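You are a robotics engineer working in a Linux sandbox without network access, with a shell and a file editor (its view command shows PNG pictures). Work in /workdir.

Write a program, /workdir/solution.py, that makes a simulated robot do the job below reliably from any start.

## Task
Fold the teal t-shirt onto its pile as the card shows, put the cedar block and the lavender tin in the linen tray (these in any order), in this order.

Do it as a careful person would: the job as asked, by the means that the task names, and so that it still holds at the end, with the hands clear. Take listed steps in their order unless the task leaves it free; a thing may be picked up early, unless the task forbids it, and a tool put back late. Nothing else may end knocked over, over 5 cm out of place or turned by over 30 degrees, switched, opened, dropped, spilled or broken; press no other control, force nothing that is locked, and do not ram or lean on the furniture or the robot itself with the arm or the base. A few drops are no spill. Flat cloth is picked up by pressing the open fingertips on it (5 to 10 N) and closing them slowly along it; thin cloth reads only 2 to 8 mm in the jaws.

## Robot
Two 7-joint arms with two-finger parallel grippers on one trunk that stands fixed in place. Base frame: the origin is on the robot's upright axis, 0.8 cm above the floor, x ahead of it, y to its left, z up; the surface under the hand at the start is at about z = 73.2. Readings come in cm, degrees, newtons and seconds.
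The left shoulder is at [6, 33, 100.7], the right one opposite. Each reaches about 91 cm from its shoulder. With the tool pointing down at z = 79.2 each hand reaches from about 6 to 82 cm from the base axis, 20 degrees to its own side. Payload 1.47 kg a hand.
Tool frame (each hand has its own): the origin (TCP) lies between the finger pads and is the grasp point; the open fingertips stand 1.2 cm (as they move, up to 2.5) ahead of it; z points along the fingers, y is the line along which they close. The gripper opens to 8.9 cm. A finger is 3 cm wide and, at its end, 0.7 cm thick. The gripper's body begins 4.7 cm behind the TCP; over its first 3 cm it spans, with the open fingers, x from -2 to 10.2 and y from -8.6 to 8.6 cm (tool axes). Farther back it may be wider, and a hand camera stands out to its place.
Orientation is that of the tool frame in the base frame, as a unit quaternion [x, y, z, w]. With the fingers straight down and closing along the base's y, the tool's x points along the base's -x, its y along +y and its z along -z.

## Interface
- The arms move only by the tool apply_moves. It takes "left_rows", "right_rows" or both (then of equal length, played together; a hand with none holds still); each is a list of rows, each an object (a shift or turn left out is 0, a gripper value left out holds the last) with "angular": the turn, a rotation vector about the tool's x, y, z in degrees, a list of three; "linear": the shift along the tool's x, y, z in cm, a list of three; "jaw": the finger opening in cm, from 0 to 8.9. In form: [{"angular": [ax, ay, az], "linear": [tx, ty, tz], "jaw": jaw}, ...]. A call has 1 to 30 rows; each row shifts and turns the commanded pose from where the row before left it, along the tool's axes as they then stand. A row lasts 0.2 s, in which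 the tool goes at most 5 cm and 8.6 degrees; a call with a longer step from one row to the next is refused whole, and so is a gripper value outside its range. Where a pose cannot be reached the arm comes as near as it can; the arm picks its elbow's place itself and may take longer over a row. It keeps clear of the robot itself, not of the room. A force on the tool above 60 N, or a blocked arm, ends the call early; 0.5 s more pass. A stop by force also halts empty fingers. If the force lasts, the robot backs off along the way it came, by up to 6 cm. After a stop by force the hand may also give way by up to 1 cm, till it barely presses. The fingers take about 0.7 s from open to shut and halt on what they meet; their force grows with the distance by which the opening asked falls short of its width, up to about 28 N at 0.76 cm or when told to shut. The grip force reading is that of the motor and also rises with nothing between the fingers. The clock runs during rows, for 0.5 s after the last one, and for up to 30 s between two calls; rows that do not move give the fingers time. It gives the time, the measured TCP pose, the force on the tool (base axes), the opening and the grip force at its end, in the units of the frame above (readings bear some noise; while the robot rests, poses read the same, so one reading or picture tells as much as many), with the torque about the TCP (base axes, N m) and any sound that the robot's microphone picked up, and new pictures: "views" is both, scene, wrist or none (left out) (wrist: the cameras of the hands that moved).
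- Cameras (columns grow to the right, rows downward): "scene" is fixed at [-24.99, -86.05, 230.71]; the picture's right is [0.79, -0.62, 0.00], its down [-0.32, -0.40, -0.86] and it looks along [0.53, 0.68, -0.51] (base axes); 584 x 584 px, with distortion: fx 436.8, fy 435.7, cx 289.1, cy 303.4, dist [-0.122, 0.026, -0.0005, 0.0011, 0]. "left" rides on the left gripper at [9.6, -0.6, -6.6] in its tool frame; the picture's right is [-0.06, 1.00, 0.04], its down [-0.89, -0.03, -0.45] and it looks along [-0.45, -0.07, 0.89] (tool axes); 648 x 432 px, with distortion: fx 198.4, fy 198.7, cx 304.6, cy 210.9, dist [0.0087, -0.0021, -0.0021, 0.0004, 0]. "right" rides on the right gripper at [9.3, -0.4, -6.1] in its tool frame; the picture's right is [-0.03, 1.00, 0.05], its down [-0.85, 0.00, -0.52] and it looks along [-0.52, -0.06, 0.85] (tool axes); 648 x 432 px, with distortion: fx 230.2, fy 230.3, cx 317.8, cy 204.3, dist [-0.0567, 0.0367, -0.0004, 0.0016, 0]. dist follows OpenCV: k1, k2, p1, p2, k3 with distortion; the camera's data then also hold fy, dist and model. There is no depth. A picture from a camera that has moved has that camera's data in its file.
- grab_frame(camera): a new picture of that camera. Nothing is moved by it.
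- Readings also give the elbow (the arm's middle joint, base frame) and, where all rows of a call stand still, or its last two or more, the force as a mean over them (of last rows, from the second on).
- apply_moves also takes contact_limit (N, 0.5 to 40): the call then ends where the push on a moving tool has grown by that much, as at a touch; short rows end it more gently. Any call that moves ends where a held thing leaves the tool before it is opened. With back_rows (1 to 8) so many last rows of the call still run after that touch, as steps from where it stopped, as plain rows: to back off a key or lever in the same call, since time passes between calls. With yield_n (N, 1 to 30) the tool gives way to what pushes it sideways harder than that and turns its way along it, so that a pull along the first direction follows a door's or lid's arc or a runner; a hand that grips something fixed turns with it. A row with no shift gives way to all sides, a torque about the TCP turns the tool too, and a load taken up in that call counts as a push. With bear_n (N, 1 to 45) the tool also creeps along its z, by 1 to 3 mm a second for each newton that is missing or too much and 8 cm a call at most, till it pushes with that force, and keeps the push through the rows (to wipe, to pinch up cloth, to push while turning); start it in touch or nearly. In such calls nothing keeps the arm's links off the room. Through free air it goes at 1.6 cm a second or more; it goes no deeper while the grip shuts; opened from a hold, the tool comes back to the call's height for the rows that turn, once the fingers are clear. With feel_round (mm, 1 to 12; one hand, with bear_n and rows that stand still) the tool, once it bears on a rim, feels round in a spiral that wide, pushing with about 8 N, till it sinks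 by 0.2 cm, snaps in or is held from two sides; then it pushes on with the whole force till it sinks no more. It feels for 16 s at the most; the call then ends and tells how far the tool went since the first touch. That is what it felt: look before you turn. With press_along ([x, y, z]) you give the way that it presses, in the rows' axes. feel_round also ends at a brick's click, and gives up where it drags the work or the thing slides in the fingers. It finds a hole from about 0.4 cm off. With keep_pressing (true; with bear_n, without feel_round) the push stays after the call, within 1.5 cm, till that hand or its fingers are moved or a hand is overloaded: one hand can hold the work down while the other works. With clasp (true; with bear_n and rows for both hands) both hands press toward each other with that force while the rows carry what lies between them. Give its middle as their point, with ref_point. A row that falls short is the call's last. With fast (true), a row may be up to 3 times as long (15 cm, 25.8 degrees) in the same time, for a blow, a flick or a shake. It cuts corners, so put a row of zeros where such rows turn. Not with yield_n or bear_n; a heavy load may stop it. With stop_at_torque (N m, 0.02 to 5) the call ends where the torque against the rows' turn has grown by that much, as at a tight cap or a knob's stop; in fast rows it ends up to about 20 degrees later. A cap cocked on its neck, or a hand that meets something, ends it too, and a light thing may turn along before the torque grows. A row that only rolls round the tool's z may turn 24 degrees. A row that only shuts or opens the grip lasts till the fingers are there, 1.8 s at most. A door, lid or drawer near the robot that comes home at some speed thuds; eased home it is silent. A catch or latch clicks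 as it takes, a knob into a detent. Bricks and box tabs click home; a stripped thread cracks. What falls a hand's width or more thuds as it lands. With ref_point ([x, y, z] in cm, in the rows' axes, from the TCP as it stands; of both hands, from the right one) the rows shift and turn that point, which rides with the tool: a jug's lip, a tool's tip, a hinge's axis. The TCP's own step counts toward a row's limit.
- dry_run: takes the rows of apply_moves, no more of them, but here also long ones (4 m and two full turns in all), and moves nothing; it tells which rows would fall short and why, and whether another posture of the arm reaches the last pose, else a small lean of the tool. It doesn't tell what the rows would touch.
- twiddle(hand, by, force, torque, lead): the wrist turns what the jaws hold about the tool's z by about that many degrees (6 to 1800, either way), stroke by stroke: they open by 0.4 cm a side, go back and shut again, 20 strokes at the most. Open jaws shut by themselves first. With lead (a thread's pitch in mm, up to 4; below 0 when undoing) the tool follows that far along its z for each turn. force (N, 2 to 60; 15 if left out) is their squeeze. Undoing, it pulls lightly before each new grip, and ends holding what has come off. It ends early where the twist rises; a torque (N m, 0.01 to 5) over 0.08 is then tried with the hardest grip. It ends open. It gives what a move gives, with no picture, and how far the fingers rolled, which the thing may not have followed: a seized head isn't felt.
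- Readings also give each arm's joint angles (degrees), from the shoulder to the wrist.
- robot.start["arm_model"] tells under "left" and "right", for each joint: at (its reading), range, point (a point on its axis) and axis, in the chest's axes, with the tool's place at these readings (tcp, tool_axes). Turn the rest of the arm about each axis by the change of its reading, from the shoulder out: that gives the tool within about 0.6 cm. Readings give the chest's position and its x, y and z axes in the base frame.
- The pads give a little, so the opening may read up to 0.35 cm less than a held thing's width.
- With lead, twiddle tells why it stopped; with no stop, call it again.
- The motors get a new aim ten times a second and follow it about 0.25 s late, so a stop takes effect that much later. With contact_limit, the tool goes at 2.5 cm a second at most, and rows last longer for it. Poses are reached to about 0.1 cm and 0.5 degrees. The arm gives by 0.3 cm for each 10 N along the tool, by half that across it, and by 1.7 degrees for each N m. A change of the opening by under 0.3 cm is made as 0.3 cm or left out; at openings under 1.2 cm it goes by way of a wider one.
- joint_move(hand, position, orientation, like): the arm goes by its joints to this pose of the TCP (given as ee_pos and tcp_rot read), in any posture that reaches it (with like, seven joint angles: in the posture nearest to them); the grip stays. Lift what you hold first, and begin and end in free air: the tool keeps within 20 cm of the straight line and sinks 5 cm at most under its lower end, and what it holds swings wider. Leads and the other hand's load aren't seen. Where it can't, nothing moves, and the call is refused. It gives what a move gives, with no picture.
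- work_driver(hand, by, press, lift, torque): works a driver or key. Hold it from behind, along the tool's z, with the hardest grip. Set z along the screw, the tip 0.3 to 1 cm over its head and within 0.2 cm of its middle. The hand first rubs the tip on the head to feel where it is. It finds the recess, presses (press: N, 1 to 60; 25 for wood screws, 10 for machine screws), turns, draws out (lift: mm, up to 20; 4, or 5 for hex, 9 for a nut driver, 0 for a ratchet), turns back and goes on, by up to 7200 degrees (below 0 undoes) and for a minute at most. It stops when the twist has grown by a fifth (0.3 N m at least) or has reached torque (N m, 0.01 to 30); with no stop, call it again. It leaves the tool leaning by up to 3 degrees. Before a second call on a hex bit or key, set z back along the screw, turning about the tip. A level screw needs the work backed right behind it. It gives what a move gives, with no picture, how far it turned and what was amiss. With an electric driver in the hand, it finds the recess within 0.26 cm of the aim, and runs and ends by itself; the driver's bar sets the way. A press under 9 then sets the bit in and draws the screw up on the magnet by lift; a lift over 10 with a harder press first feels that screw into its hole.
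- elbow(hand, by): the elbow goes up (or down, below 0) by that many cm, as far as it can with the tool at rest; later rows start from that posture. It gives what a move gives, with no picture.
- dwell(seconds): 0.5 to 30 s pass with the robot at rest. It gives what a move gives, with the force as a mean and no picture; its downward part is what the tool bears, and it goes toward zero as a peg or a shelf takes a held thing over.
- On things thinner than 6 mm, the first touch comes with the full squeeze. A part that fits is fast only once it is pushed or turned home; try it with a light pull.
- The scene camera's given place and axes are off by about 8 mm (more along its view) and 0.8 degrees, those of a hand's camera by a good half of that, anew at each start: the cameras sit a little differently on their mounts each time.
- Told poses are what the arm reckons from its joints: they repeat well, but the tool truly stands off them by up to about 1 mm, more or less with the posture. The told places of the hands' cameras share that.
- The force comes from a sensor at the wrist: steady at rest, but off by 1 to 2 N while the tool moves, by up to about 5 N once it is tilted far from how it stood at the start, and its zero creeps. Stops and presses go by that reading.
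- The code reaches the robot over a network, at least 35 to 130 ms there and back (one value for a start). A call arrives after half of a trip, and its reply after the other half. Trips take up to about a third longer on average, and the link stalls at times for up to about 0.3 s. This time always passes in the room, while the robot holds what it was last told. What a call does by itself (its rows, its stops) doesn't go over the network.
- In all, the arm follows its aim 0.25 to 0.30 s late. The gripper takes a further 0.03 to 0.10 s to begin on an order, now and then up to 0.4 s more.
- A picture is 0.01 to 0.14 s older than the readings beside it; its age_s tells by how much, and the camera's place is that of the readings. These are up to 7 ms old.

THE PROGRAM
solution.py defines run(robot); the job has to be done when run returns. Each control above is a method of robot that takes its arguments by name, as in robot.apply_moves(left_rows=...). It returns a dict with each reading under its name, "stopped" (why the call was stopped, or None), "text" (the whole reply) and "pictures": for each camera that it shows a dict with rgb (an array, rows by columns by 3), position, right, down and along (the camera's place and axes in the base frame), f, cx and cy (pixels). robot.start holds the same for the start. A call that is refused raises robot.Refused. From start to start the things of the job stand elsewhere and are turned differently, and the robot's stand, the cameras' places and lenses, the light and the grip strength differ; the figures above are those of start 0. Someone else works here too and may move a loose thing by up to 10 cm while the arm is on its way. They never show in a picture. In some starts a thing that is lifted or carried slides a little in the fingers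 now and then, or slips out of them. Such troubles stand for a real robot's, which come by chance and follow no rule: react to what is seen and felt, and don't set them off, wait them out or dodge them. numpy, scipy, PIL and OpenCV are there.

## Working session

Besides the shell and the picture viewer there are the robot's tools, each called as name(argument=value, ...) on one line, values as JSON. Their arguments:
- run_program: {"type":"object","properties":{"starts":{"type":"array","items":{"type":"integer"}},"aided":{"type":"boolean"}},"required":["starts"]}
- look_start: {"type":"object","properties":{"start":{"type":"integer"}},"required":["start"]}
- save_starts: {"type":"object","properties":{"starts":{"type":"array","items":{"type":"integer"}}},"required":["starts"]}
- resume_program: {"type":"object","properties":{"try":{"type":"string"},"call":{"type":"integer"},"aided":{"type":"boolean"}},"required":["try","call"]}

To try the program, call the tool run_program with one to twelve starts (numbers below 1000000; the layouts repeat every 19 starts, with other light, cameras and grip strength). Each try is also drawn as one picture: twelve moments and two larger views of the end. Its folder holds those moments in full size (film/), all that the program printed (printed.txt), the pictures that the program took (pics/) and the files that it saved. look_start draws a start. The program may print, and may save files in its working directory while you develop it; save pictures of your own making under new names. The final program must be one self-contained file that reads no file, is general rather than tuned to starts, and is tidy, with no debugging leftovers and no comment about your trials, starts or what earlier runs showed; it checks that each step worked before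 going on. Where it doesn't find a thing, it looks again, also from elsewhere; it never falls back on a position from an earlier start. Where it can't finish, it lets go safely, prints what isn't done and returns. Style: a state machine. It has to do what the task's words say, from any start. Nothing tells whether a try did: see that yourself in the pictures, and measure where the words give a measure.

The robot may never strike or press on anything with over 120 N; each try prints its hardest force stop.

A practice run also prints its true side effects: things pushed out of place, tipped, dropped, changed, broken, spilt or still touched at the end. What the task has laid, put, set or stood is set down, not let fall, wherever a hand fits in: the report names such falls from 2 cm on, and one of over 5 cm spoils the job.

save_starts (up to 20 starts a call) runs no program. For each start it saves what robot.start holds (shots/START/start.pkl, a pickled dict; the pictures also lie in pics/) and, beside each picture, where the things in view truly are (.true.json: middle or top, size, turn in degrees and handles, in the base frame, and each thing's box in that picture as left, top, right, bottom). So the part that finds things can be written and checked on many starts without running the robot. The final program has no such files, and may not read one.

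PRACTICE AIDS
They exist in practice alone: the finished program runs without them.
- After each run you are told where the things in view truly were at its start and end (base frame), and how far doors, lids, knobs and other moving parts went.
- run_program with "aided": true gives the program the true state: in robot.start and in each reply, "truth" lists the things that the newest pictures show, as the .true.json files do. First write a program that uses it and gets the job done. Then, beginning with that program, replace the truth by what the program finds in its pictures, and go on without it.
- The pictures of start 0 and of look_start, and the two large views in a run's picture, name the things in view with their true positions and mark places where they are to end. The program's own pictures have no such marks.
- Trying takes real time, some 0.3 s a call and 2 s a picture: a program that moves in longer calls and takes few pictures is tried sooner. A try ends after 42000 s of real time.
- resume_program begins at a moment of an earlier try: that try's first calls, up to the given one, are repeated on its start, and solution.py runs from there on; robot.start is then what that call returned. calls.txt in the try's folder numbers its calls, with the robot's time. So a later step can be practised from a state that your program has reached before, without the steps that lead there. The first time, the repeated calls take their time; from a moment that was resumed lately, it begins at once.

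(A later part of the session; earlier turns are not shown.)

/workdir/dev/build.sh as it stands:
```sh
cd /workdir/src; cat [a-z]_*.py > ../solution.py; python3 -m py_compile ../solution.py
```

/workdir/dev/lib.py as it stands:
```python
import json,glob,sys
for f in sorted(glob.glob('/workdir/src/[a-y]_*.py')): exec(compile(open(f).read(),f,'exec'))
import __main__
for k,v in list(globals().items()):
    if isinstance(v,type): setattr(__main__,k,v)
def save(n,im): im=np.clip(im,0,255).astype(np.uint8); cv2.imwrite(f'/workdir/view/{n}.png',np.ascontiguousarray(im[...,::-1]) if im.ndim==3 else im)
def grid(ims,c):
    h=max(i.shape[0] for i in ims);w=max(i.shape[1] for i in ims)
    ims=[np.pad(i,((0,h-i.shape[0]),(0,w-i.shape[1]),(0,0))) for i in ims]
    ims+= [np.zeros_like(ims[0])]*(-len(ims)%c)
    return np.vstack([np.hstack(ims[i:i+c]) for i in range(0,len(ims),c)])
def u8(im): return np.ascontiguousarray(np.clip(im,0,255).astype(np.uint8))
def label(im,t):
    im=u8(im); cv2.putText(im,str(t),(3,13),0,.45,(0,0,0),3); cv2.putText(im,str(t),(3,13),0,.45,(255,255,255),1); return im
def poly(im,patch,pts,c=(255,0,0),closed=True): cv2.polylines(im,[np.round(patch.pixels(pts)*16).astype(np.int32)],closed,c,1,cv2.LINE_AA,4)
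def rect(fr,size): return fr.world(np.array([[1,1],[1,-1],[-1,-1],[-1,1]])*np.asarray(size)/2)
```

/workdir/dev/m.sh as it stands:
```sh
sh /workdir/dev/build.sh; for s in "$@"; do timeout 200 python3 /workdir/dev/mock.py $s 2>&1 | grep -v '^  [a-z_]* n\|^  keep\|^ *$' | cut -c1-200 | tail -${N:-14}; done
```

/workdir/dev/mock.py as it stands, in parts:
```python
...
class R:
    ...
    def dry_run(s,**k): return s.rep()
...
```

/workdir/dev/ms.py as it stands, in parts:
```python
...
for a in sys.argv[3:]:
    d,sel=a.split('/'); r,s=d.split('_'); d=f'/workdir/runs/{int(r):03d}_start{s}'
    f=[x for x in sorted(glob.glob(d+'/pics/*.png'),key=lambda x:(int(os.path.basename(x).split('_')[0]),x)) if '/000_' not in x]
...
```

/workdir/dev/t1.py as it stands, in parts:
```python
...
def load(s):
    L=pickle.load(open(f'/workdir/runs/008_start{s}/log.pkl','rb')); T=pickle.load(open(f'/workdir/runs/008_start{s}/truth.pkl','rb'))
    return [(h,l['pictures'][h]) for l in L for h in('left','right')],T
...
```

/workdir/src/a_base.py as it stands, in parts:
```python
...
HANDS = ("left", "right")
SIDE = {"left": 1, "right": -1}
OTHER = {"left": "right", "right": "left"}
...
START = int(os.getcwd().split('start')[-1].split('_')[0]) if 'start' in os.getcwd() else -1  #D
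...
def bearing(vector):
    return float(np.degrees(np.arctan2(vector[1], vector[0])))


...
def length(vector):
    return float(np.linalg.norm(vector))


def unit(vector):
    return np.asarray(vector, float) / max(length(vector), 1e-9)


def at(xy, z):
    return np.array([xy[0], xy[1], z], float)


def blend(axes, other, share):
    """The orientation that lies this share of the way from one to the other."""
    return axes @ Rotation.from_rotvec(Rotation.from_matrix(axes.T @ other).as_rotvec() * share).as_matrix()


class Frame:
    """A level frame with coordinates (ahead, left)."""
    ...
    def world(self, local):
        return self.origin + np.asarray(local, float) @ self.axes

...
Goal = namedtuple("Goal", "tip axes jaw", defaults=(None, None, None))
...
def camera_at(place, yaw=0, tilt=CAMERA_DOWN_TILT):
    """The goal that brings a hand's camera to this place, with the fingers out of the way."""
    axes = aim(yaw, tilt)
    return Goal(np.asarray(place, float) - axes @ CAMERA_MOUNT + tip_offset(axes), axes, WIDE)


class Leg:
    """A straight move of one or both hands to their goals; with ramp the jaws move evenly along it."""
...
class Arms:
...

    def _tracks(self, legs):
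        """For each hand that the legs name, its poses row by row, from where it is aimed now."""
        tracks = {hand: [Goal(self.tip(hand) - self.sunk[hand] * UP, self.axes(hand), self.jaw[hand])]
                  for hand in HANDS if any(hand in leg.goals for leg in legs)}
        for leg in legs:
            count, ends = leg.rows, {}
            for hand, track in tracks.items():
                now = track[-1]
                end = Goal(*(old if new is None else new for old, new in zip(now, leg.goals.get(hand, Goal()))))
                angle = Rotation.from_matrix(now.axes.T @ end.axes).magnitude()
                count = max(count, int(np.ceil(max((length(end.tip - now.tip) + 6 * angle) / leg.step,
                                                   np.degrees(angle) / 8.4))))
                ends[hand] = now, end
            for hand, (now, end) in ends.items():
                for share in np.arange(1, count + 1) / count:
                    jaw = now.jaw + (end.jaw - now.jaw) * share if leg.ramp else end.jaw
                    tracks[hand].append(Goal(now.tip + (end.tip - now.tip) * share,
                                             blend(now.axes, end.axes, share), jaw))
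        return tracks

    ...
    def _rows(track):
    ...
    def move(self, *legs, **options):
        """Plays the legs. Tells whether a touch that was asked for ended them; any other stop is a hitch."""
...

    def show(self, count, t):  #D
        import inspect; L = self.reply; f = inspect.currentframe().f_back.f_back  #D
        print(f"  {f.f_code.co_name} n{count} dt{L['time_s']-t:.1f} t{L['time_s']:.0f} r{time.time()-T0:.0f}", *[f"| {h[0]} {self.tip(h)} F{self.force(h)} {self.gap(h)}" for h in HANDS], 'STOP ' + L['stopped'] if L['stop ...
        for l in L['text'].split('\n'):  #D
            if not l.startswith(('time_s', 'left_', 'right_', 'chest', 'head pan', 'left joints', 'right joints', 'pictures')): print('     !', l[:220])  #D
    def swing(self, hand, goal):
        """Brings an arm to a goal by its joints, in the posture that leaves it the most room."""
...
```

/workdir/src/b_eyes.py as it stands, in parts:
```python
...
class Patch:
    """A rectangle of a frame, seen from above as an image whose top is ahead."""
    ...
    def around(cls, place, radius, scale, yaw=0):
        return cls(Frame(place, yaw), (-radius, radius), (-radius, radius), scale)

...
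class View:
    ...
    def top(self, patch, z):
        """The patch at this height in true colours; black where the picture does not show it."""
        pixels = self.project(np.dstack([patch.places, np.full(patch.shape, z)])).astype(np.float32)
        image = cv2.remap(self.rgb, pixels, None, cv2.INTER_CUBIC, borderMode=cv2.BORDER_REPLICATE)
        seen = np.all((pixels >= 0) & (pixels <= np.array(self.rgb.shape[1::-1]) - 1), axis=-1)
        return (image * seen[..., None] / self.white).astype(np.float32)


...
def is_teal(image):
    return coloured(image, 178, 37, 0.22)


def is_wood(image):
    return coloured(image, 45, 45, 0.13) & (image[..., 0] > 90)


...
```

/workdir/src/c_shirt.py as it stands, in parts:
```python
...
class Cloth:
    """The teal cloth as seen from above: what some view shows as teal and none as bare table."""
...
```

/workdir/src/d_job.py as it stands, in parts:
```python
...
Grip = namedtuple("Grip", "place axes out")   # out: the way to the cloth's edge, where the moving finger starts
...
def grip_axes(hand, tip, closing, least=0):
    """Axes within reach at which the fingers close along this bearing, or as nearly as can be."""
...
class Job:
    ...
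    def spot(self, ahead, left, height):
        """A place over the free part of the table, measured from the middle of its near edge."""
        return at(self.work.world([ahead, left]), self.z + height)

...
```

run_program(starts=[0,1,2,5,7,13,11,30], aided=true)

```text
start 0: the program ran to its end; ended at 105 s after 41 calls; force stops 0; side effects: none; picture: runs/010_start0/film.png
truly, at the start (base frame, cm): teal baby t-shirt middle [76.3, 33.1, 76.2], its own corners (two of the hem, then the upper outer ends) [[79.0, 34.5, 73.3], [81.6, 28.3, 73.3], [79.8, 25.3, 73.2], [70.8, 38.8, 73.4]], the middle of its top edge [77.6, 30.4, 76.9], 23% lying open; cedar block middle [55.1, 48.0, 74.2], turned -113.0 degrees; linen tray top [68.2, -31.5, 73.6], turned -89.0 degrees; lavender tin middle [60.8, 32.9, 74.3], turned -24.0 degrees; folded baby t-shirt middle [63.5, -32.1, 76.6], turned -88.0 degrees; folded baby t-shirt middle [64.0, -31.5, 74.6], turned -91.0 degrees; linen tray middle [68.2, -31.5, 74.3], turned -89.0 degrees; folding card middle [92.1, -31.7, 84.8], turned -88.0 degrees
truly, at the end (base frame, cm): teal baby t-shirt middle [75.7, 2.1, 73.7], its own corners (two of the hem, then the upper outer ends) [[72.6, 0.8, 73.3], [82.1, -17.2, 73.8], [58.4, -5.5, 73.5], [86.9, 20.2, 73.7]], the middle of its top edge [66.6, 13.1, 73.3], 70% lying open; cedar block middle [55.1, 48.0, 74.2], turned -113.0 degrees; linen tray top [68.1, -31.9, 73.6], turned -90.0 degrees; lavender tin middle [60.8, 32.9, 74.3], turned -24.0 degrees; folded baby t-shirt middle [63.3, -32.4, 76.6], turned -89.0 degrees; folded baby t-shirt middle [63.9, -31.7, 74.6], turned -92.0 degrees; linen tray middle [68.1, -31.9, 74.3], turned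 -90.0 degrees
truly, parts that move: brown carton back wall turns from 90 (shut) to 0 (open) degrees: 178 at the start, 178 to 178 on the way, 178 at the end; brown carton back bottom flap turns from 90 (shut) to 0 (open) degrees: 0 at the start, 0 to 0 on the way, 0 at the end; brown carton back top flap turns from 90 (shut) to 0 (open) degrees: 0 at the start, 0 to 0 on the way, 0 at the end

start 1: the program ran to its end; ended at 101 s after 41 calls; force stops 0; side effects: none; picture: runs/010_start1/film.png
truly, at the start (base frame, cm): teal baby t-shirt middle [79.9, 12.0, 78.3], its own corners (two of the hem, then the upper outer ends) [[84.9, 15.4, 75.1], [81.4, 14.1, 75.1], [71.9, 17.4, 75.6], [82.8, 2.7, 75.1]], the middle of its top edge [71.4, 8.0, 75.7], 24% lying open; cedar block middle [59.1, 25.7, 75.9], turned -95.0 degrees; linen tray top [65.2, -46.6, 75.4], turned -92.0 degrees; lavender tin middle [59.2, 11.0, 76.1], turned -18.0 degrees; folded baby t-shirt middle [60.7, -47.0, 78.4], turned -91.0 degrees; folded baby t-shirt middle [61.2, -46.4, 76.4], turned -93.0 degrees
truly, at the end (base frame, cm): teal baby t-shirt middle [77.4, -11.4, 75.5], its own corners (two of the hem, then the upper outer ends) [[83.9, -32.2, 75.2], [70.1, -12.9, 75.1], [84.5, 10.2, 76.0], [62.9, -22.5, 75.5]], the middle of its top edge [67.9, -2.4, 75.1], 67% lying open; cedar block middle [59.1, 25.7, 75.9], turned -95.0 degrees; linen tray top [65.2, -46.6, 75.4], turned -92.0 degrees; lavender tin middle [59.2, 11.0, 76.1], turned -18.0 degrees; folded baby t-shirt middle [60.7, -47.0, 78.4], turned -91.0 degrees; folded baby t-shirt middle [61.2, -46.4, 76.4], turned -93.0 degrees; linen tray middle [65.2, -46.6, 76.1], turned -92.0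 degrees
truly, parts that move: brown carton left wall turns from 90 (shut) to 0 (open) degrees: 2 at the start, 2 to 2 on the way, 2 at the end; brown carton left bottom flap turns from 90 (shut) to 0 (open) degrees: 0 at the start, 0 to 0 on the way, 0 at the end; brown carton front bottom flap turns from 90 (shut) to 0 (open) degrees: 0 at the start, 0 to 0 on the way, 0 at the end; brown carton back bottom flap turns from 90 (shut) to 0 (open) degrees: 0 at the start, 0 to 0 on the way, 0 at the end

start 2: the program ran to its end; ended at 139 s after 61 calls; force stops 0; side effects: none; picture: runs/010_start2/film.png
truly, at the start (base frame, cm): teal baby t-shirt middle [80.7, 21.4, 76.8], its own corners (two of the hem, then the upper outer ends) [[78.0, 20.3, 73.9], [75.8, 26.6, 73.9], [77.7, 29.4, 73.8], [85.8, 15.3, 74.0]], the middle of its top edge [79.6, 24.2, 77.5], 22% lying open; cedar block middle [63.7, 38.1, 74.7], turned -48.0 degrees; linen tray top [67.3, -42.4, 74.2], turned -97.0 degrees; lavender tin middle [60.9, 23.9, 74.8], turned 10.0 degrees; folded baby t-shirt middle [62.2, -42.4, 77.2], turned -95.0 degrees; folded baby t-shirt middle [62.8, -41.8, 75.2], turned -98.0 degrees; linen tray middle [67.3, -42.4, 74.9], turned -97.0 degrees
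truly, at the end (base frame, cm): teal baby t-shirt middle [78.0, -7.2, 74.5], its own corners (two of the hem, then the upper outer ends) [[65.7, 3.3, 75.3], [83.4, 13.4, 74.8], [71.4, -6.3, 74.1], [66.9, -21.8, 74.7]], the middle of its top edge [85.5, -21.4, 75.1], 65% lying open; cedar block middle [63.7, 38.1, 74.7], turned -48.0 degrees; linen tray top [67.3, -42.4, 74.2], turned -97.0 degrees; lavender tin middle [60.9, 23.9, 74.8], turned 10.0 degrees; folded baby t-shirt middle [62.2, -42.4, 77.2], turned -95.0 degrees; folded baby t-shirt middle [62.8, -41.8, 75.2], turned -98.0 degrees; linen tray middle [67.3, -42.4, 74.9], turned -97.0 degrees
truly, parts that move: brown carton left bottom flap turns from 90 (shut) to 0 (open) degrees: 0 at the start, 0 to 0 on the way, 0 at the end; brown carton front bottom flap turns from 90 (shut) to 0 (open) degrees: 0 at the start, 0 to 0 on the way, 0 at the end; brown carton back bottom flap turns from 90 (shut) to 0 (open) degrees: 0 at the start, 0 to 0 on the way, 0 at the end

start 5: the program ran to its end; ended at 99 s after 41 calls; force stops 0; side effects: none; picture: runs/010_start5/film.png
truly, at the start (base frame, cm): teal baby t-shirt middle [77.7, 35.9, 77.5], its own corners (two of the hem, then the upper outer ends) [[73.3, 31.7, 74.3], [76.5, 33.6, 74.3], [86.4, 31.7, 74.7], [73.4, 44.6, 74.2]], the middle of its top edge [85.5, 41.1, 74.8], 24% lying open; cedar block middle [55.1, 47.4, 75.1], turned -71.0 degrees; linen tray top [73.3, -26.0, 74.5], turned -87.0 degrees; lavender tin middle [56.2, 34.6, 75.3], turned 36.0 degrees; folded baby t-shirt middle [68.4, -26.8, 77.5], turned -86.0 degrees; folded baby t-shirt middle [68.9, -26.1, 75.5], turned -88.0 degrees; linen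 tray middle [73.3, -26.0, 75.2], turned -87.0 degrees
truly, at the end (base frame, cm): teal baby t-shirt middle [77.6, 10.9, 74.6], its own corners (two of the hem, then the upper outer ends) [[59.9, 22.7, 75.2], [61.1, -1.5, 75.2], [86.3, -8.6, 75.4], [84.6, 30.7, 74.9]], the middle of its top edge [92.1, 11.4, 74.4], 92% lying open; cedar block middle [55.1, 47.4, 75.1], turned -71.0 degrees; linen tray top [73.1, -26.7, 74.5], turned -89.0 degrees; lavender tin middle [56.2, 34.6, 75.3], turned 36.0 degrees; folded baby t-shirt middle [68.1, -27.3, 77.5], turned -87.0 degrees; folded baby t-shirt middle [68.6, -26.7, 75.5], turned -90.0 degrees; linen tray middle [73.1, -26.7, 75.2], turned -89.0 degrees
truly, parts that move: brown carton back wall turns from 90 (shut) to 0 (open) degrees: 178 at the start, 178 to 178 on the way, 178 at the end; brown carton back top flap turns from 90 (shut) to 0 (open) degrees: 0 at the start, 0 to 0 on the way, 0 at the end; brown carton back bottom flap turns from 90 (shut) to 0 (open) degrees: 0 at the start, 0 to 0 on the way, 0 at the end; brown carton left bottom flap turns from 90 (shut) to 0 (open) degrees: 0 at the start, 0 to 0 on the way, 0 at the end

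start 7: the program ran to its end; ended at 134 s after 57 calls; force stops 0; side effects: baby tee is still touched; picture: runs/010_start7/film.png
truly, at the start (base frame, cm): teal baby t-shirt middle [77.9, 19.0, 77.6], its own corners (two of the hem, then the upper outer ends) [[81.3, 23.5, 74.9], [83.2, 15.4, 74.9], [80.1, 9.4, 76.0], [72.0, 16.1, 74.9]], the middle of its top edge [74.6, 14.1, 80.5], 24% lying open; cedar block middle [59.8, 36.1, 75.8], turned -85.0 degrees; linen tray top [66.6, -45.3, 75.1], turned -101.0 degrees; lavender tin middle [61.1, 26.0, 75.9], turned 6.0 degrees; folded baby t-shirt middle [61.9, -44.9, 78.2], turned -100.0 degrees; folded baby t-shirt middle [62.5, -44.4, 76.2], turned -102.0 degrees
truly, at the end (base frame, cm): teal baby t-shirt middle [65.4, 9.5, 91.7], its own corners (two of the hem, then the upper outer ends) [[70.8, 4.2, 76.2], [66.5, 6.7, 75.2], [59.6, 14.0, 92.4], [66.5, 16.5, 96.9]], the middle of its top edge [63.4, 12.5, 108.1], 15% lying open; cedar block middle [59.8, 36.1, 75.8], turned -85.0 degrees; linen tray top [66.6, -45.3, 75.1], turned -101.0 degrees; lavender tin middle [61.1, 26.0, 75.9], turned 6.0 degrees; folded baby t-shirt middle [61.9, -44.9, 78.2], turned -100.0 degrees; folded baby t-shirt middle [62.5, -44.4, 76.2], turned -102.0 degrees; linen tray middle [66.6, -45.3, 75.8], turned -101.0 degrees; folding card middle [90.8, -42.5, 86.4], turned -91.0 degrees
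truly, parts that move: brown carton left wall turns from 90 (shut) to 0 (open) degrees: 2 at the start, 2 to 2 on the way, 2 at the end; brown carton left bottom flap turns from 90 (shut) to 0 (open) degrees: 0 at the start, 0 to 0 on the way, 0 at the end; brown carton front bottom flap turns from 90 (shut) to 0 (open) degrees: 0 at the start, 0 to 0 on the way, 0 at the end; brown carton back bottom flap turns from 90 (shut) to 0 (open) degrees: 0 at the start, 0 to 0 on the way, 0 at the end

start 13: the program ran to its end; ended at 30 s after 11 calls; force stops 0; side effects: none; picture: runs/010_start13/film.png
truly, at the start (base frame, cm): teal baby t-shirt middle [83.6, 19.7, 77.1], its own corners (two of the hem, then the upper outer ends) [[88.4, 20.1, 74.6], [89.2, 27.7, 74.8], [90.8, 26.8, 74.6], [88.3, 10.4, 75.5]], the middle of its top edge [82.3, 24.0, 77.1], 23% lying open; cedar block middle [60.3, 39.8, 75.4], turned -89.0 degrees; linen tray top [65.9, -38.3, 74.8], turned -94.0 degrees; lavender tin middle [55.9, 26.3, 75.6], turned -7.0 degrees; folded baby t-shirt middle [60.9, -38.5, 77.8], turned -92.0 degrees; folded baby t-shirt middle [61.5, -37.9, 75.8], turned -95.0 degrees; linen tray middle [65.9, -38.3, 75.5], turned -94.0 degrees
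truly, at the end (base frame, cm): teal baby t-shirt middle [83.6, 19.7, 77.1], its own corners (two of the hem, then the upper outer ends) [[88.4, 20.1, 74.6], [89.2, 27.7, 74.8], [90.8, 26.8, 74.6], [88.3, 10.4, 75.5]], the middle of its top edge [82.3, 24.0, 77.1], 23% lying open; cedar block middle [60.3, 39.8, 75.4], turned -89.0 degrees; linen tray top [65.9, -38.3, 74.8], turned -94.0 degrees; lavender tin middle [55.9, 26.3, 75.6], turned -7.0 degrees; folded baby t-shirt middle [60.9, -38.5, 77.8], turned -92.0 degrees; folded baby t-shirt middle [61.5, -37.9, 75.8], turned -95.0 degrees; linen tray middle [65.9, -38.3, 75.5], turned -94.0 degrees; folding card middle [89.3, -37.3, 86.1], turned -93.0 degrees
truly, parts that move: brown carton back bottom flap turns from 90 (shut) to 0 (open) degrees: 0 at the start, 0 to 0 on the way, 0 at the end; brown carton back wall turns from 90 (shut) to 0 (open) degrees: 178 at the start, 178 to 178 on the way, 178 at the end; brown carton front bottom flap turns from 90 (shut) to 0 (open) degrees: 0 at the start, 0 to 0 on the way, 0 at the end; brown carton left bottom flap turns from 90 (shut) to 0 (open) degrees: 0 at the start, 0 to 0 on the way, 0 at the end

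start 11: the program ran to its end; ended at 59 s after 26 calls; force stops 0; side effects: baby tee is still touched; picture: runs/010_start11/film.png
truly, at the start (base frame, cm): teal baby t-shirt middle [69.1, -11.4, 74.5], its own corners (two of the hem, then the upper outer ends) [[52.7, 4.2, 74.4], [49.4, -22.5, 74.7], [75.3, -33.3, 74.5], [80.4, 8.2, 74.5]], the middle of its top edge [85.1, -13.4, 74.4], 100% lying open; cedar block middle [61.3, 29.3, 75.2], turned -73.0 degrees; linen tray top [64.4, -53.7, 74.6], turned -98.0 degrees; lavender tin middle [59.9, 15.2, 75.3], turned 0.0 degrees
truly, at the end (base frame, cm): teal baby t-shirt middle [69.0, -10.1, 75.4], its own corners (two of the hem, then the upper outer ends) [[52.9, -4.7, 76.2], [52.4, -9.7, 76.0], [78.0, -5.6, 76.0], [77.7, -11.7, 82.5]], the middle of its top edge [84.6, -13.4, 74.4], 49% lying open; cedar block middle [61.3, 29.3, 75.2], turned -73.0 degrees; linen tray top [64.4, -53.7, 74.6], turned -98.0 degrees; lavender tin middle [59.9, 15.2, 75.3], turned 0.0 degrees; brown carton left bottom flap middle [59.4, -4.8, 40.6], turned to 0.0 degrees (shut 90.0, open 0.0); brown carton back bottom flap middle [46.7, -20.9, 40.9], turned to 0.0 degrees (shut 90.0, open 0.0); folding card middle [88.2, -53.2, 85.9], turned -95.0 degrees; brown carton back wall middle [54.2, -26.6, 40.9], turned to 178.0 degrees (shut 90.0, open 0.0); linen tray middle [64.4, -53.7, 75.3], turned -98.0 degrees
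truly, parts that move: brown carton left bottom flap turns from 90 (shut) to 0 (open) degrees: 0 at the start, 0 to 0 on the way, 0 at the end; brown carton back bottom flap turns from 90 (shut) to 0 (open) degrees: 0 at the start, 0 to 0 on the way, 0 at the end; brown carton back wall turns from 90 (shut) to 0 (open) degrees: 178 at the start, 178 to 178 on the way, 178 at the end

start 30: the program ran to its end; ended at 58 s after 26 calls; force stops 0; side effects: baby tee is still touched; picture: runs/010_start30/film.png
truly, at the start (base frame, cm): teal baby t-shirt middle [69.1, -11.4, 74.5], its own corners (two of the hem, then the upper outer ends) [[52.7, 4.2, 74.4], [49.4, -22.5, 74.7], [75.3, -33.3, 74.5], [80.4, 8.2, 74.5]], the middle of its top edge [85.1, -13.4, 74.4], 100% lying open; cedar block middle [61.3, 29.3, 75.2], turned -73.0 degrees; linen tray top [64.4, -53.7, 74.6], turned -98.0 degrees; lavender tin middle [59.9, 15.2, 75.3], turned 0.0 degrees
truly, at the end (base frame, cm): teal baby t-shirt middle [69.3, -10.1, 75.4], its own corners (two of the hem, then the upper outer ends) [[53.3, -5.1, 76.5], [52.4, -8.5, 75.5], [78.6, -6.6, 76.0], [77.6, -11.2, 82.7]], the middle of its top edge [84.9, -13.1, 74.4], 48% lying open; cedar block middle [61.3, 29.3, 75.2], turned -73.0 degrees; linen tray top [64.4, -53.7, 74.6], turned -98.0 degrees; lavender tin middle [59.9, 15.2, 75.3], turned 0.0 degrees; brown carton left bottom flap middle [59.4, -4.8, 40.6], turned to 0.0 degrees (shut 90.0, open 0.0); olive soap middle [57.0, 13.6, 42.2], turned -96.0 degrees; brown carton back bottom flap middle [46.7, -20.9, 40.9], turned to 0.0 degrees (shut 90.0, open 0.0); folding card middle [88.2, -53.2, 85.9], turned -95.0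 degrees; brown carton back wall middle [54.2, -26.6, 40.9], turned to 178.0 degrees (shut 90.0, open 0.0); linen tray middle [64.4, -53.7, 75.3], turned -98.0 degrees
truly, parts that move: brown carton left bottom flap turns from 90 (shut) to 0 (open) degrees: 0 at the start, 0 to 0 on the way, 0 at the end; brown carton back bottom flap turns from 90 (shut) to 0 (open) degrees: 0 at the start, 0 to 0 on the way, 0 at the end; brown carton back wall turns from 90 (shut) to 0 (open) degrees: 178 at the start, 178 to 178 on the way, 178 at the end; brown carton back top flap turns from 90 (shut) to 0 (open) degrees: 0 at the start, 0 to 0 on the way, 0 at the end
```

```bash
cd /workdir/dev; cat > kv.py <<'E'
"""kv.py cols scale run_start/idx[,idx]|slice|name ... : top views of kept looks"""
from lib import *
def kept(a):
    d,sel=a.split('/'); r,s=d.split('_'); fs=[]
    for d in sorted(glob.glob(f'/workdir/runs/{int(r):03d}_start{s}'),key=lambda d:(len(d),d)):
        f=sorted(glob.glob(d+'/k*.pkl'))
        if sel[0].isalpha():
            n,*sl=sel.split('@'); f=[x for x in f if any(k in os.path.basename(x) for k in n.split('+'))]
            if sl: f=eval('f['+sl[0]+']')
        else: f=eval('f['+sel+']') if ':' in sel else [x for x in f if int(os.path.basename(x)[1:4]) in eval('['+sel+']')]
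        fs+=f
    return [(x.split('start')[1].replace('/k0','/')[:-4],pickle.load(open(x,'rb'))) for x in fs]
def mosaic(views,pa,z):
    tops=np.array([v.top(pa,z) for v in views]); cost=np.array([np.linalg.norm(pa.places-v.position[:2],axis=-1)+100*~(is_teal(t)|is_wood(t))+300*(t.sum(2)==0) for v,t in zip(views,tops)])
    return u8(np.take_along_axis(tops,cost.argmin(0)[None,...,None],0)[0])
if __name__=='__main__':
    c=int(sys.argv[1]); sc=float(sys.argv[2]); ims=[]; R=float(os.environ.get('R',0))
    for a in sys.argv[3:]:
        for n,k in kept(a):
            if len(k)!=4: continue
            views,work,z,_=k; pa=Patch(work,(-4,47),(-32,32),sc)
            if R: pa=Patch.around(Cloth(views,Patch(work,(-5,48),(-55,60),3),z).middle,R,sc)
            ims.append(label(mosaic(views,pa,z+.3),n))
    save('a',grid(ims,c))
E
python3 kv.py 6 4.5 '10_*/cloth+trail'; for s in 0 1 2 5 7 13 11 30; do echo == $s; grep -v '^  [a-z_]* n\|^  keep\|^ *$\|^errors' ../runs/010_start$s/printed.txt | cut -c1-260; done; sed -n 7,60p ../runs/010_start0/printed.txt | cut -c1-200
```

```text
== 0
     ! stopped in row 15 (left hand): the force on the tool changed by as much as was asked; the commanded pose now lies on the row's line, as far along as the tool got
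z 73.2 work [48.6  4.9] 1.5 free 49.3 pile [ 63.4 -32.1] 3.0 [17.2 15.8]
trail [12.6  5.4] 28.022778872452285
trail [21.8  0.8] 32.86632873158341
     ! stopped in row 2 (left hand): the force on the tool changed by as much as was asked; the commanded pose now lies on the row's line, as far along as the tool got
span 43.255442931673535
== 1
     ! stopped in row 8 (right hand): the force on the tool changed by as much as was asked; the commanded pose now lies on the row's line, as far along as the tool got
z 74.92 work [50.1 -9.4] -3.0 free 40.9 pile [ 60.6 -47.2] 1.0 [17.3 15.9]
trail [22.  -2.2] 34.14768712151948
trail [30.4  1.4] 34.61008054793728
span 43.7967335602482
== 2
     ! stopped in row 12 (right hand): the force on the tool changed by as much as was asked; the commanded pose now lies on the row's line, as far along as the tool got
z 73.74 work [49.9 -4.4] -2.0 free 51.0 pile [ 62.1 -42.5] -4.5 [17.  15.8]
trail [25.4 11.2] 21.359271115591863
trail [22.2 -6.4] 25.585058130926573
     ! stopped in row 1 (right hand): the force on the tool changed by as much as was asked; the commanded pose now lies on the row's line, as far along as the tool got
span 34.07981414524081
trail [15.2  4. ] 28.683706217880545
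     ! stopped in row 1 (right hand): the force on the tool changed by as much as was asked; the commanded pose now lies on the row's line, as far along as the tool got
span 34.64116288283506
trail [24.8 -0.8] 31.499676961541375
     ! stopped in row 2 (right hand): the force on the tool changed by as much as was asked; the commanded pose now lies on the row's line, as far along as the tool got
span 38.32784962043298
== 5
     ! stopped in row 11 (left hand): the force on the tool changed by as much as was asked; the commanded pose now lies on the row's line, as far along as the tool got
z 74.11 work [50.7  8.4] 5.5 free 45.4 pile [ 68.2 -26.9] 5.5 [17.1 15.8]
trail [15.4  1.2] 31.182629809396207
trail [22.2  0.8] 32.72860841553662
     ! stopped in row 2 (right hand): the force on the tool changed by as much as was asked; the commanded pose now lies on the row's line, as far along as the tool got
span 41.30076746156669
== 7
     ! stopped in row 8 (right hand): the force on the tool changed by as much as was asked; the commanded pose now lies on the row's line, as far along as the tool got
z 74.85 work [49.4 -6.1] -1.5 free 56.2 pile [ 61.9 -45. ] -8.5 [16.9 15.7]
trail [14.4 12.8] 20.150799770893947
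trail [ 18.4 -10. ] 22.290573567592375
     ! stopped in row 1 (right hand): the force on the tool changed by as much as was asked; the commanded pose now lies on the row's line, as far along as the tool got
span 28.649802509496944
trail [12.6 12. ] 21.57405410964219
     ! stopped in row 1 (left hand): the force on the tool changed by as much as was asked; the commanded pose now lies on the row's line, as far along as the tool got
span 29.95380512835698
trail [14.4 -6.2] 26.58087123968683
     ! stopped in row 1 (left hand): the force on the tool changed by as much as was asked; the commanded pose now lies on the row's line, as far along as the tool got
span 33.24462701027389
HITCH Traceback (most recent call last):
  File "solution.py", line 818, in run
    j.untangle(); j.inspect()
    ~~~~~~~~~~^^
  File "solution.py", line 754, in untangle
    raise Hitch("no two far tips were found")
Hitch: no two far tips were found
== 13
     ! stopped in row 9 (right hand): the force on the tool changed by as much as was asked; the commanded pose now lies on the row's line, as far along as the tool got
HITCH Traceback (most recent call last):
  File "solution.py", line 816, in run
    j.survey(); j.inspect()
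    ~~~~~~~~^^
  File "solution.py", line 689, in survey
    above, = self.look({"right": camera_at(at(pile.frame.origin + edge.ahead, self.z + 32), edge.yaw),
                                              ^^^^^^^^^^
AttributeError: 'NoneType' object has no attribute 'frame'
== 11
     ! stopped in row 11 (left hand): the force on the tool changed by as much as was asked; the commanded pose now lies on the row's line, as far along as the tool got
z 74.28 work [ 48.5 -13.4] -3.5 free 52.0 pile [ 59.5 -53.7] -6.0 [17.  15.7]
flat [51.1 -9.3] -7.142503187407728 0.14749508 0.50381136
     ! left hand out of reach, approached as far as the arm can: row 7 (row 7: the arm would meet the other arm; short by 3.3 cm and 3.0 degrees)
HITCH Traceback (most recent call last):
  File "solution.py", line 781, in side_fold
    j.pinch(grips); j.fold_over(grips, ends, rest)
                    ~~~~~~~~~~~^^^^^^^^^^^^^^^^^^^
  File "solution.py", line 656, in fold_over
    self.arms.move(*legs)
    ~~~~~~~~~~~~~~^^^^^^^
  File "solution.py", line 218, in move
    raise Hitch(self.reply["stopped"] or "a pose was out of reach")
Hitch: a pose was out of reach
== 30
     ! stopped in row 10 (left hand): the force on the tool changed by as much as was asked; the commanded pose now lies on the row's line, as far along as the tool got
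z 74.31 work [ 48.5 -13.2] -3.5 free 51.9 pile [ 59.8 -53.5] -5.5 [17.1 15.8]
flat [51.1 -9.2] -6.8818099215580295 0.1878985 0.57206535
     ! left hand out of reach, approached as far as the arm can: row 7 (row 7: the arm would meet the other arm; short by 3.5 cm and 3.0 degrees)
HITCH Traceback (most recent call last):
  File "solution.py", line 781, in side_fold
    j.pinch(grips); j.fold_over(grips, ends, rest)
                    ~~~~~~~~~~~^^^^^^^^^^^^^^^^^^^
  File "solution.py", line 656, in fold_over
    self.arms.move(*legs)
    ~~~~~~~~~~~~~~^^^^^^^
  File "solution.py", line 218, in move
    raise Hitch(self.reply["stopped"] or "a pose was out of reach")
Hitch: a pose was out of reach
  survey n5 dt2.8 t22 r18 | l [ 49.9  22.  108.3] F[-0.2 -0.4 -0.3] 8.88 | r [ 46.7 -40.   96.6] F[-0.3  0.1  0.2] 8.88 
  touch n10 dt3.5 t26 r20 | l [60.7  1.5 76.3] F[ 0.   0.2 -0.1] 2.0 | r [ 46.7 -40.   96.7] F[0.  0.1 0. ] 8.88 
  touch n23 dt3.7 t29 r22 | l [60.7  1.6 73.2] F[-0.4  0.1  0.1] 2.0 | r [ 46.7 -40.   96.7] F[ 0.  -0.2  0. ] 8.88 STOP stopped in row 15 (left hand): the force on the tool changed by as much as was 
     ! stopped in row 15 (left hand): the force on the tool changed by as much as was asked; the commanded pose now lies on the row's line, as far along as the tool got
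  touch n5 dt1.7 t31 r24 | l [60.7  1.6 73.2] F[-1.2  0.4  2.6] 2.0 | r [ 46.7 -40.   96.7] F[-0.1 -0.1  0. ] 8.88 
  touch n3 dt2.0 t33 r25 | l [60.7  1.6 85.8] F[-0.3 -0.1  0. ] 2.0 | r [ 46.7 -40.   96.7] F[-0.2  0.   0.1] 8.88 
  look n11 dt3.8 t37 r27 | l [46.9 40.  96.3] F[-0.2  0.   0. ] 8.88 | r [ 58.9 -32.2  92.1] F[-0.1  0.1  0.4] 8.88 
  keep 2 pile
z 73.2 work [48.6  4.9] 1.5 free 49.3 pile [ 63.4 -32.1] 3.0 [17.2 15.8]
  look n7 dt2.5 t39 r30 | l [ 52.5  20.9 103.4] F[-0.4 -0.1 -0.1] 8.88 | r [ 53.3 -10.7 103.3] F[0.  0.2 0.2] 8.88 
  keep 3 cloth
  untangle n8 dt3.5 t43 r33 | l [71.  36.1 87.2] F[-0.4  0.  -0.2] 5.0 | r [ 46.9 -37.5  96. ] F[-0.1  0.2  0.1] 8.88 
  pinch n5 dt2.4 t45 r47 | l [69.  37.4 74.4] F[-0.4  0.   0.6] 5.0 | r [ 46.9 -37.5  96. ] F[-0.2  0.1  0.2] 8.88 
  pinch n7 dt2.1 t47 r71 | l [71.  36.1 73.8] F[-1.3  0.6  3.1] 0.32 | r [ 46.9 -37.5  96. ] F[-0.1  0.   0.1] 8.88 
  untangle n20 dt5.7 t53 r111 | l [ 66.1  -7.6 119.4] F[-0.4 -0.3 -0.4] 0.24 | r [ 46.8 -37.5  96.1] F[-0.2  0.2 -0.2] 8.88 
  untangle n15 dt4.4 t58 r136 | l [68.9 37.5 88.5] F[-0.3 -0.1  0. ] 0.24 | r [ 46.8 -37.5  96.1] F[0.1 0.3 0.2] 8.88 
  look n9 dt2.7 t60 r152 | l [68.8 37.6 88.4] F[-0.5 -0.4 -0.1] 0.24 | r [54.8 -2.2 93.9] F[-0.3  0.2  0.2] 8.88 
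  keep 4 trail
trail [12.6  5.4] 28.022778872452285
  pinch n9 dt2.7 t63 r169 | l [68.9 37.5 88.4] F[-0.5 -0.2 -0.1] 0.24 | r [61.6 11.3 74. ] F[0.2 0.2 0.1] 4.05 
  pinch n7 dt2.1 t65 r183 | l [68.8 37.5 88.4] F[-0.4  0.   0. ] 0.24 | r [62.5 13.  73.4] F[-0.7 -0.8  5.2] 0.36 
  untangle n10 dt3.6 t69 r208 | l [ 62.5  18.3 105.2] F[-0.5 -0.3 -0.2] 0.24 | r [ 63.1  -7.7 105.3] F[0.  0.3 0.1] 0.36 
  untangle n3 dt1.7 t70 r217 | l [ 62.4  18.4 105.3] F[ 0.  -0.1  0.1] 5.0 | r [ 63.1  -7.7 105.3] F[0.  0.2 0. ] 0.36 
  untangle n9 dt3.3 t74 r235 | l [46.8 42.2 96.1] F[-0.3  0.1 -0.3] 8.88 | r [ 65.4  18.3 119.3] F[-0.1  0.5 -0.2] 0.36 
  untangle n15 dt3.7 t77 r255 | l [46.8 42.3 96.1] F[-0.1 -0.2 -0.3] 8.88 | r [ 70.3 -26.5  88.2] F[-0.4  0.8 -0.2] 0.36 
  look n8 dt3.0 t80 r272 | l [54.4 12.7 94.1] F[-0.3 -0.3 -0.1] 8.88 | r [ 70.3 -26.6  88.2] F[ 0.   0.7 -0.3] 0.36 
  keep 5 trail
trail [21.8  0.8] 32.86632873158341
  pinch n9 dt3.5 t84 r293 | l [70.1  5.4 74. ] F[-0.2 -0.4 -0.2] 4.05 | r [ 70.3 -26.6  88.2] F[-0.1  0.1 -0.3] 0.36 
  pinch n7 dt2.2 t86 r307 | l [69.5  3.9 73.4] F[1.  1.1 5.2] 0.24 | r [ 70.3 -26.6  88.2] F[-0.1  0.1 -0.4] 0.36 
  untangle n9 dt3.2 t89 r326 | l [ 62.4  18.2 105. ] F[-0.3 -0.6 -0.2] 0.24 | r [ 63.1  -7.7 105.2] F[-0.1  0.2 -0.2] 0.36 
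  untangle n1 dt0.9 t90 r332 | l [ 62.2  20.3 105.3] F[-0.3 -0.4 -0.1] 0.24 | r [ 63.   -9.7 105.2] F[ 0.1  0.  -0.2] 0.36 
  untangle n2 dt3.7 t94 r364 | l [ 62.   26.9 105.1] F[-0.4 -3.7 -0.4] 0.24 | r [ 63.2 -16.4 105.2] F[ 0.   3.4 -0.1] 0.36 STOP stopped in row 2 (left hand): the force on the tool changed by as much a
     ! stopped in row 2 (left hand): the force on the tool changed by as much as was asked; the commanded pose now lies on the row's line, as far along as the tool got
span 43.255442931673535
  untangle n15 dt4.7 t98 r395 | l [81.1 26.4 74.5] F[-0.3 -1.9  0. ] 0.24 | r [ 82.2 -15.   74.3] F[-0.1  1.8  0.1] 0.36 
  let_go n7 dt2.3 t101 r404 | l [81.3 30.2 80.6] F[-0.1 -0.4 -0.1] 3.04 | r [ 82.8 -18.6  80.4] F[-0.2  0.1  0.2] 3.0 
  look n10 dt3.4 t104 r407 | l [ 52.5  21.1 103.2] F[-0.3 -0.6 -0.1] 8.88 | r [ 53.4 -10.6 103.4] F[ 0.   0.  -0.2] 8.88 
  keep 6 cloth
                                                                                                                                                                                                        
```

View /workdir/view/a.png

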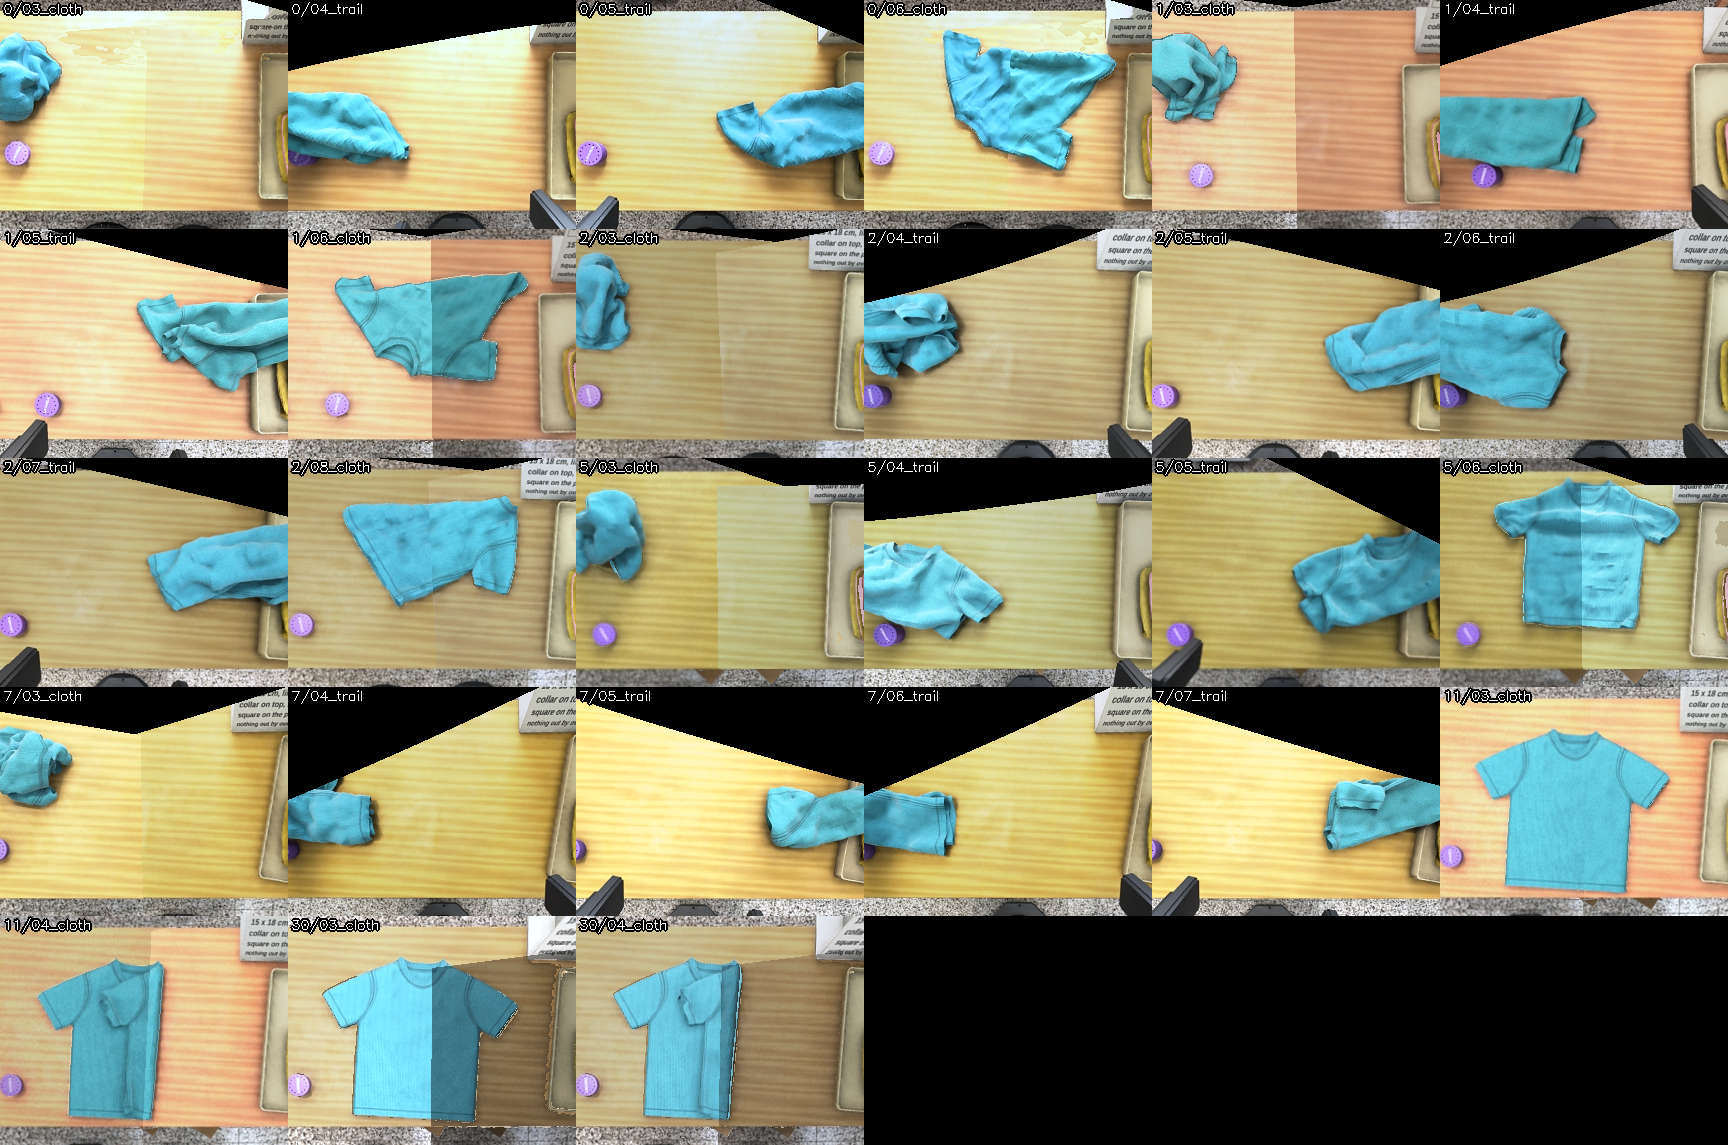

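```bash
cd /workdir/src; for s in 1 2 5 7 11 30; do echo -n "$s: "; grep -A1 'pinch n7' ../runs/010_start$s/printed.txt | grep -v 'pinch\|--' | sed 's/.*| l.*\] \([0-9.]*\) | r.*\] \([0-9.]*\).*/\1,\2/' | tr '\n' ' '; echo; done
cp z_dev.py ../dev/z10.py
python3 - <<'E'
s=open('a_base.py').read()
s=s.replace('''    def _tracks(self, legs):''','''    def _tracks(self, legs, coarse=False):''')
s=s.replace('''            for hand, (now, end) in ends.items():
''','''            count = 1 if coarse else count
            for hand, (now, end) in ends.items():
''')
s=s.replace('''    def show(self, count, t):  #D''','''    def can_move(self, *legs):
        """Whether the arms reach every pose of these legs without meeting each other."""
        rows = {hand + "_rows": self._rows(track) for hand, track in self._tracks(legs, coarse=True).items()}
        try:
            self.said = self.robot.dry_run(**rows)["text"]
        except self.robot.Refused as e:
            self.said = 'short REFUSED ' + str(e)
        return "short" not in self.said

    def show(self, count, t):  #D''')
s=s.replace("'STOP ' + L['stopped'] if","'STOP ' + L['stopped'][:70] if").replace("'chest', 'head pan',","'chest', 'head pan', 'stopped',")
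open('a_base.py','w').write(s)
E
cat > z_dev.py <<'E'
def mirror(point, a, b):
    d = unit(b - a); return 2 * (a + d * ((point - a) @ d)) - point
def arc(z, grips, ends):
    legs = [Leg({h: Goal(at(g.place + g.out * 1.8, z + 7), g.axes, 4.)for h, g in grips.items()})]
    for angle in np.linspace(0, np.pi, 6):
        share = (1 - np.cos(angle)) / 2
        legs.append(Leg({h: Goal(at(g.place + (ends[h].place - g.place) * share, z + .5 + .85 * length(ends[h].place - g.place) / 2 * np.sin(angle)), blend(g.axes, ends[h].axes, share), 0.) for h, g in grips.items()}))
    return legs + [Leg({h: Goal(at(g.place + g.out * 3.5, z + 6), g.axes, 3.) for h, g in ends.items()})]
def run(robot):
    j = Job(robot); z = 74; seen = set()
    def test(grips, ends):
        j.arms.can_move(*arc(z, grips, ends)); t = j.arms.said
        k = 'M' if 'other arm' in t else 'X' if 'REFUSED' in t else 'S' if 'short by' in t else '.'
        if k not in seen: seen.add(k); print('TEXT', k, t)
        return k
    for h in HANDS: j.arms.swing(h, camera_at([54, 25 * SIDE[h], z + 42]))
    x0, yc, yaw = [(50.5, -14, -4), (52, 0, 0), (53, 13, 6)][START]
    j.work = Frame((x0 - 2, yc), yaw)
    j.arms.move(Leg({hand: camera_at(j.spot(10, 15 * SIDE[hand], 43), -8 * SIDE[hand], 27) for hand in HANDS}))
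    for name, F in (('far', Frame((x0, yc), yaw)), ('near', Frame(Frame((x0, yc), yaw).world([33, 0]), yaw + 180))):
        for s in (1, -1):
            out = s * F.left; a, b = F.world([0, 6.9 * s]), F.world([33.4, 8.0 * s]); c = bearing(out)
            places = sorted([F.world([25, 18.5 * s]), F.world([1.6, 10.6 * s])], key=lambda p: p[0])
            for far in HANDS:
                near = OTHER[far]; line = ''
                for tilt in (35, 50):
                    for skew in (15, 30, 45):
                        for fs in (-10, 12, 30):
                            grips = {}; ends = {}
                            for hand, p, k0, k1, least in ((far, places[1], fs / 2, fs, 0), (near, places[0], skew, skew, tilt)):
                                q = mirror(p, a, b) + 0.5 * out
                                grips[hand] = Grip(p, grip_axes(hand, at(p, z), c - k0 * SIDE[hand], least), out)
                                ends[hand] = Grip(q, grip_axes(hand, at(q, z), c - k1 * SIDE[hand], least), -out)
                            line += test(grips, ends)
                        line += ' '
                    line += '| '
                print('R', yc, 'collar', name, 'side', 'L' if out[1] > 0 else 'R', 'farhand', far[0], line)
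        line = ''
        for tilt in (30, 45, 55):
            for skew in (10, 20, 30, 45):
                grips = {}; ends = {}
                for hand in HANDS:
                    s = np.sign(F.left[1]) * SIDE[hand]; out = s * F.left; p = F.world([1.8, 4.5 * s]); q = F.world([31.2, 4.5 * s])
                    grips[hand] = Grip(p, grip_axes(hand, at(p, z), bearing(out) - skew * SIDE[hand], tilt), out)
                    ends[hand] = Grip(q, grip_axes(hand, at(q, z), bearing(out) - skew * SIDE[hand], tilt), F.ahead * .3)
                line += test(grips, ends)
            line += ' '
        print('R', yc, 'collar', name, 'hem', line)
    print(' ' * 2500)
E
N=3 sh ../dev/m.sh 0
```

```text
1: 0.24,8.84 0.24,0.24 0.24,0.2 
2: 0.33,8.88 0.35,0.35 0.25,0.35 0.25,0.25 0.33,0.25 
5: 0.31,8.89 0.31,0.23 0.23,0.23 
7: 0.43,8.87 0.43,0.35 0.41,0.35 0.41,0.35 0.32,0.32 
11: 0.36,0.36 0.24,0.29 
30: 0.29,0.31 0.21,0.29 
R -14 collar near side L farhand l ... ... ... | ... ... ... | 
R -14 collar near side L farhand r ... ... ... | ... ... ... | 
R -14 collar near hem .... .... .... 
```

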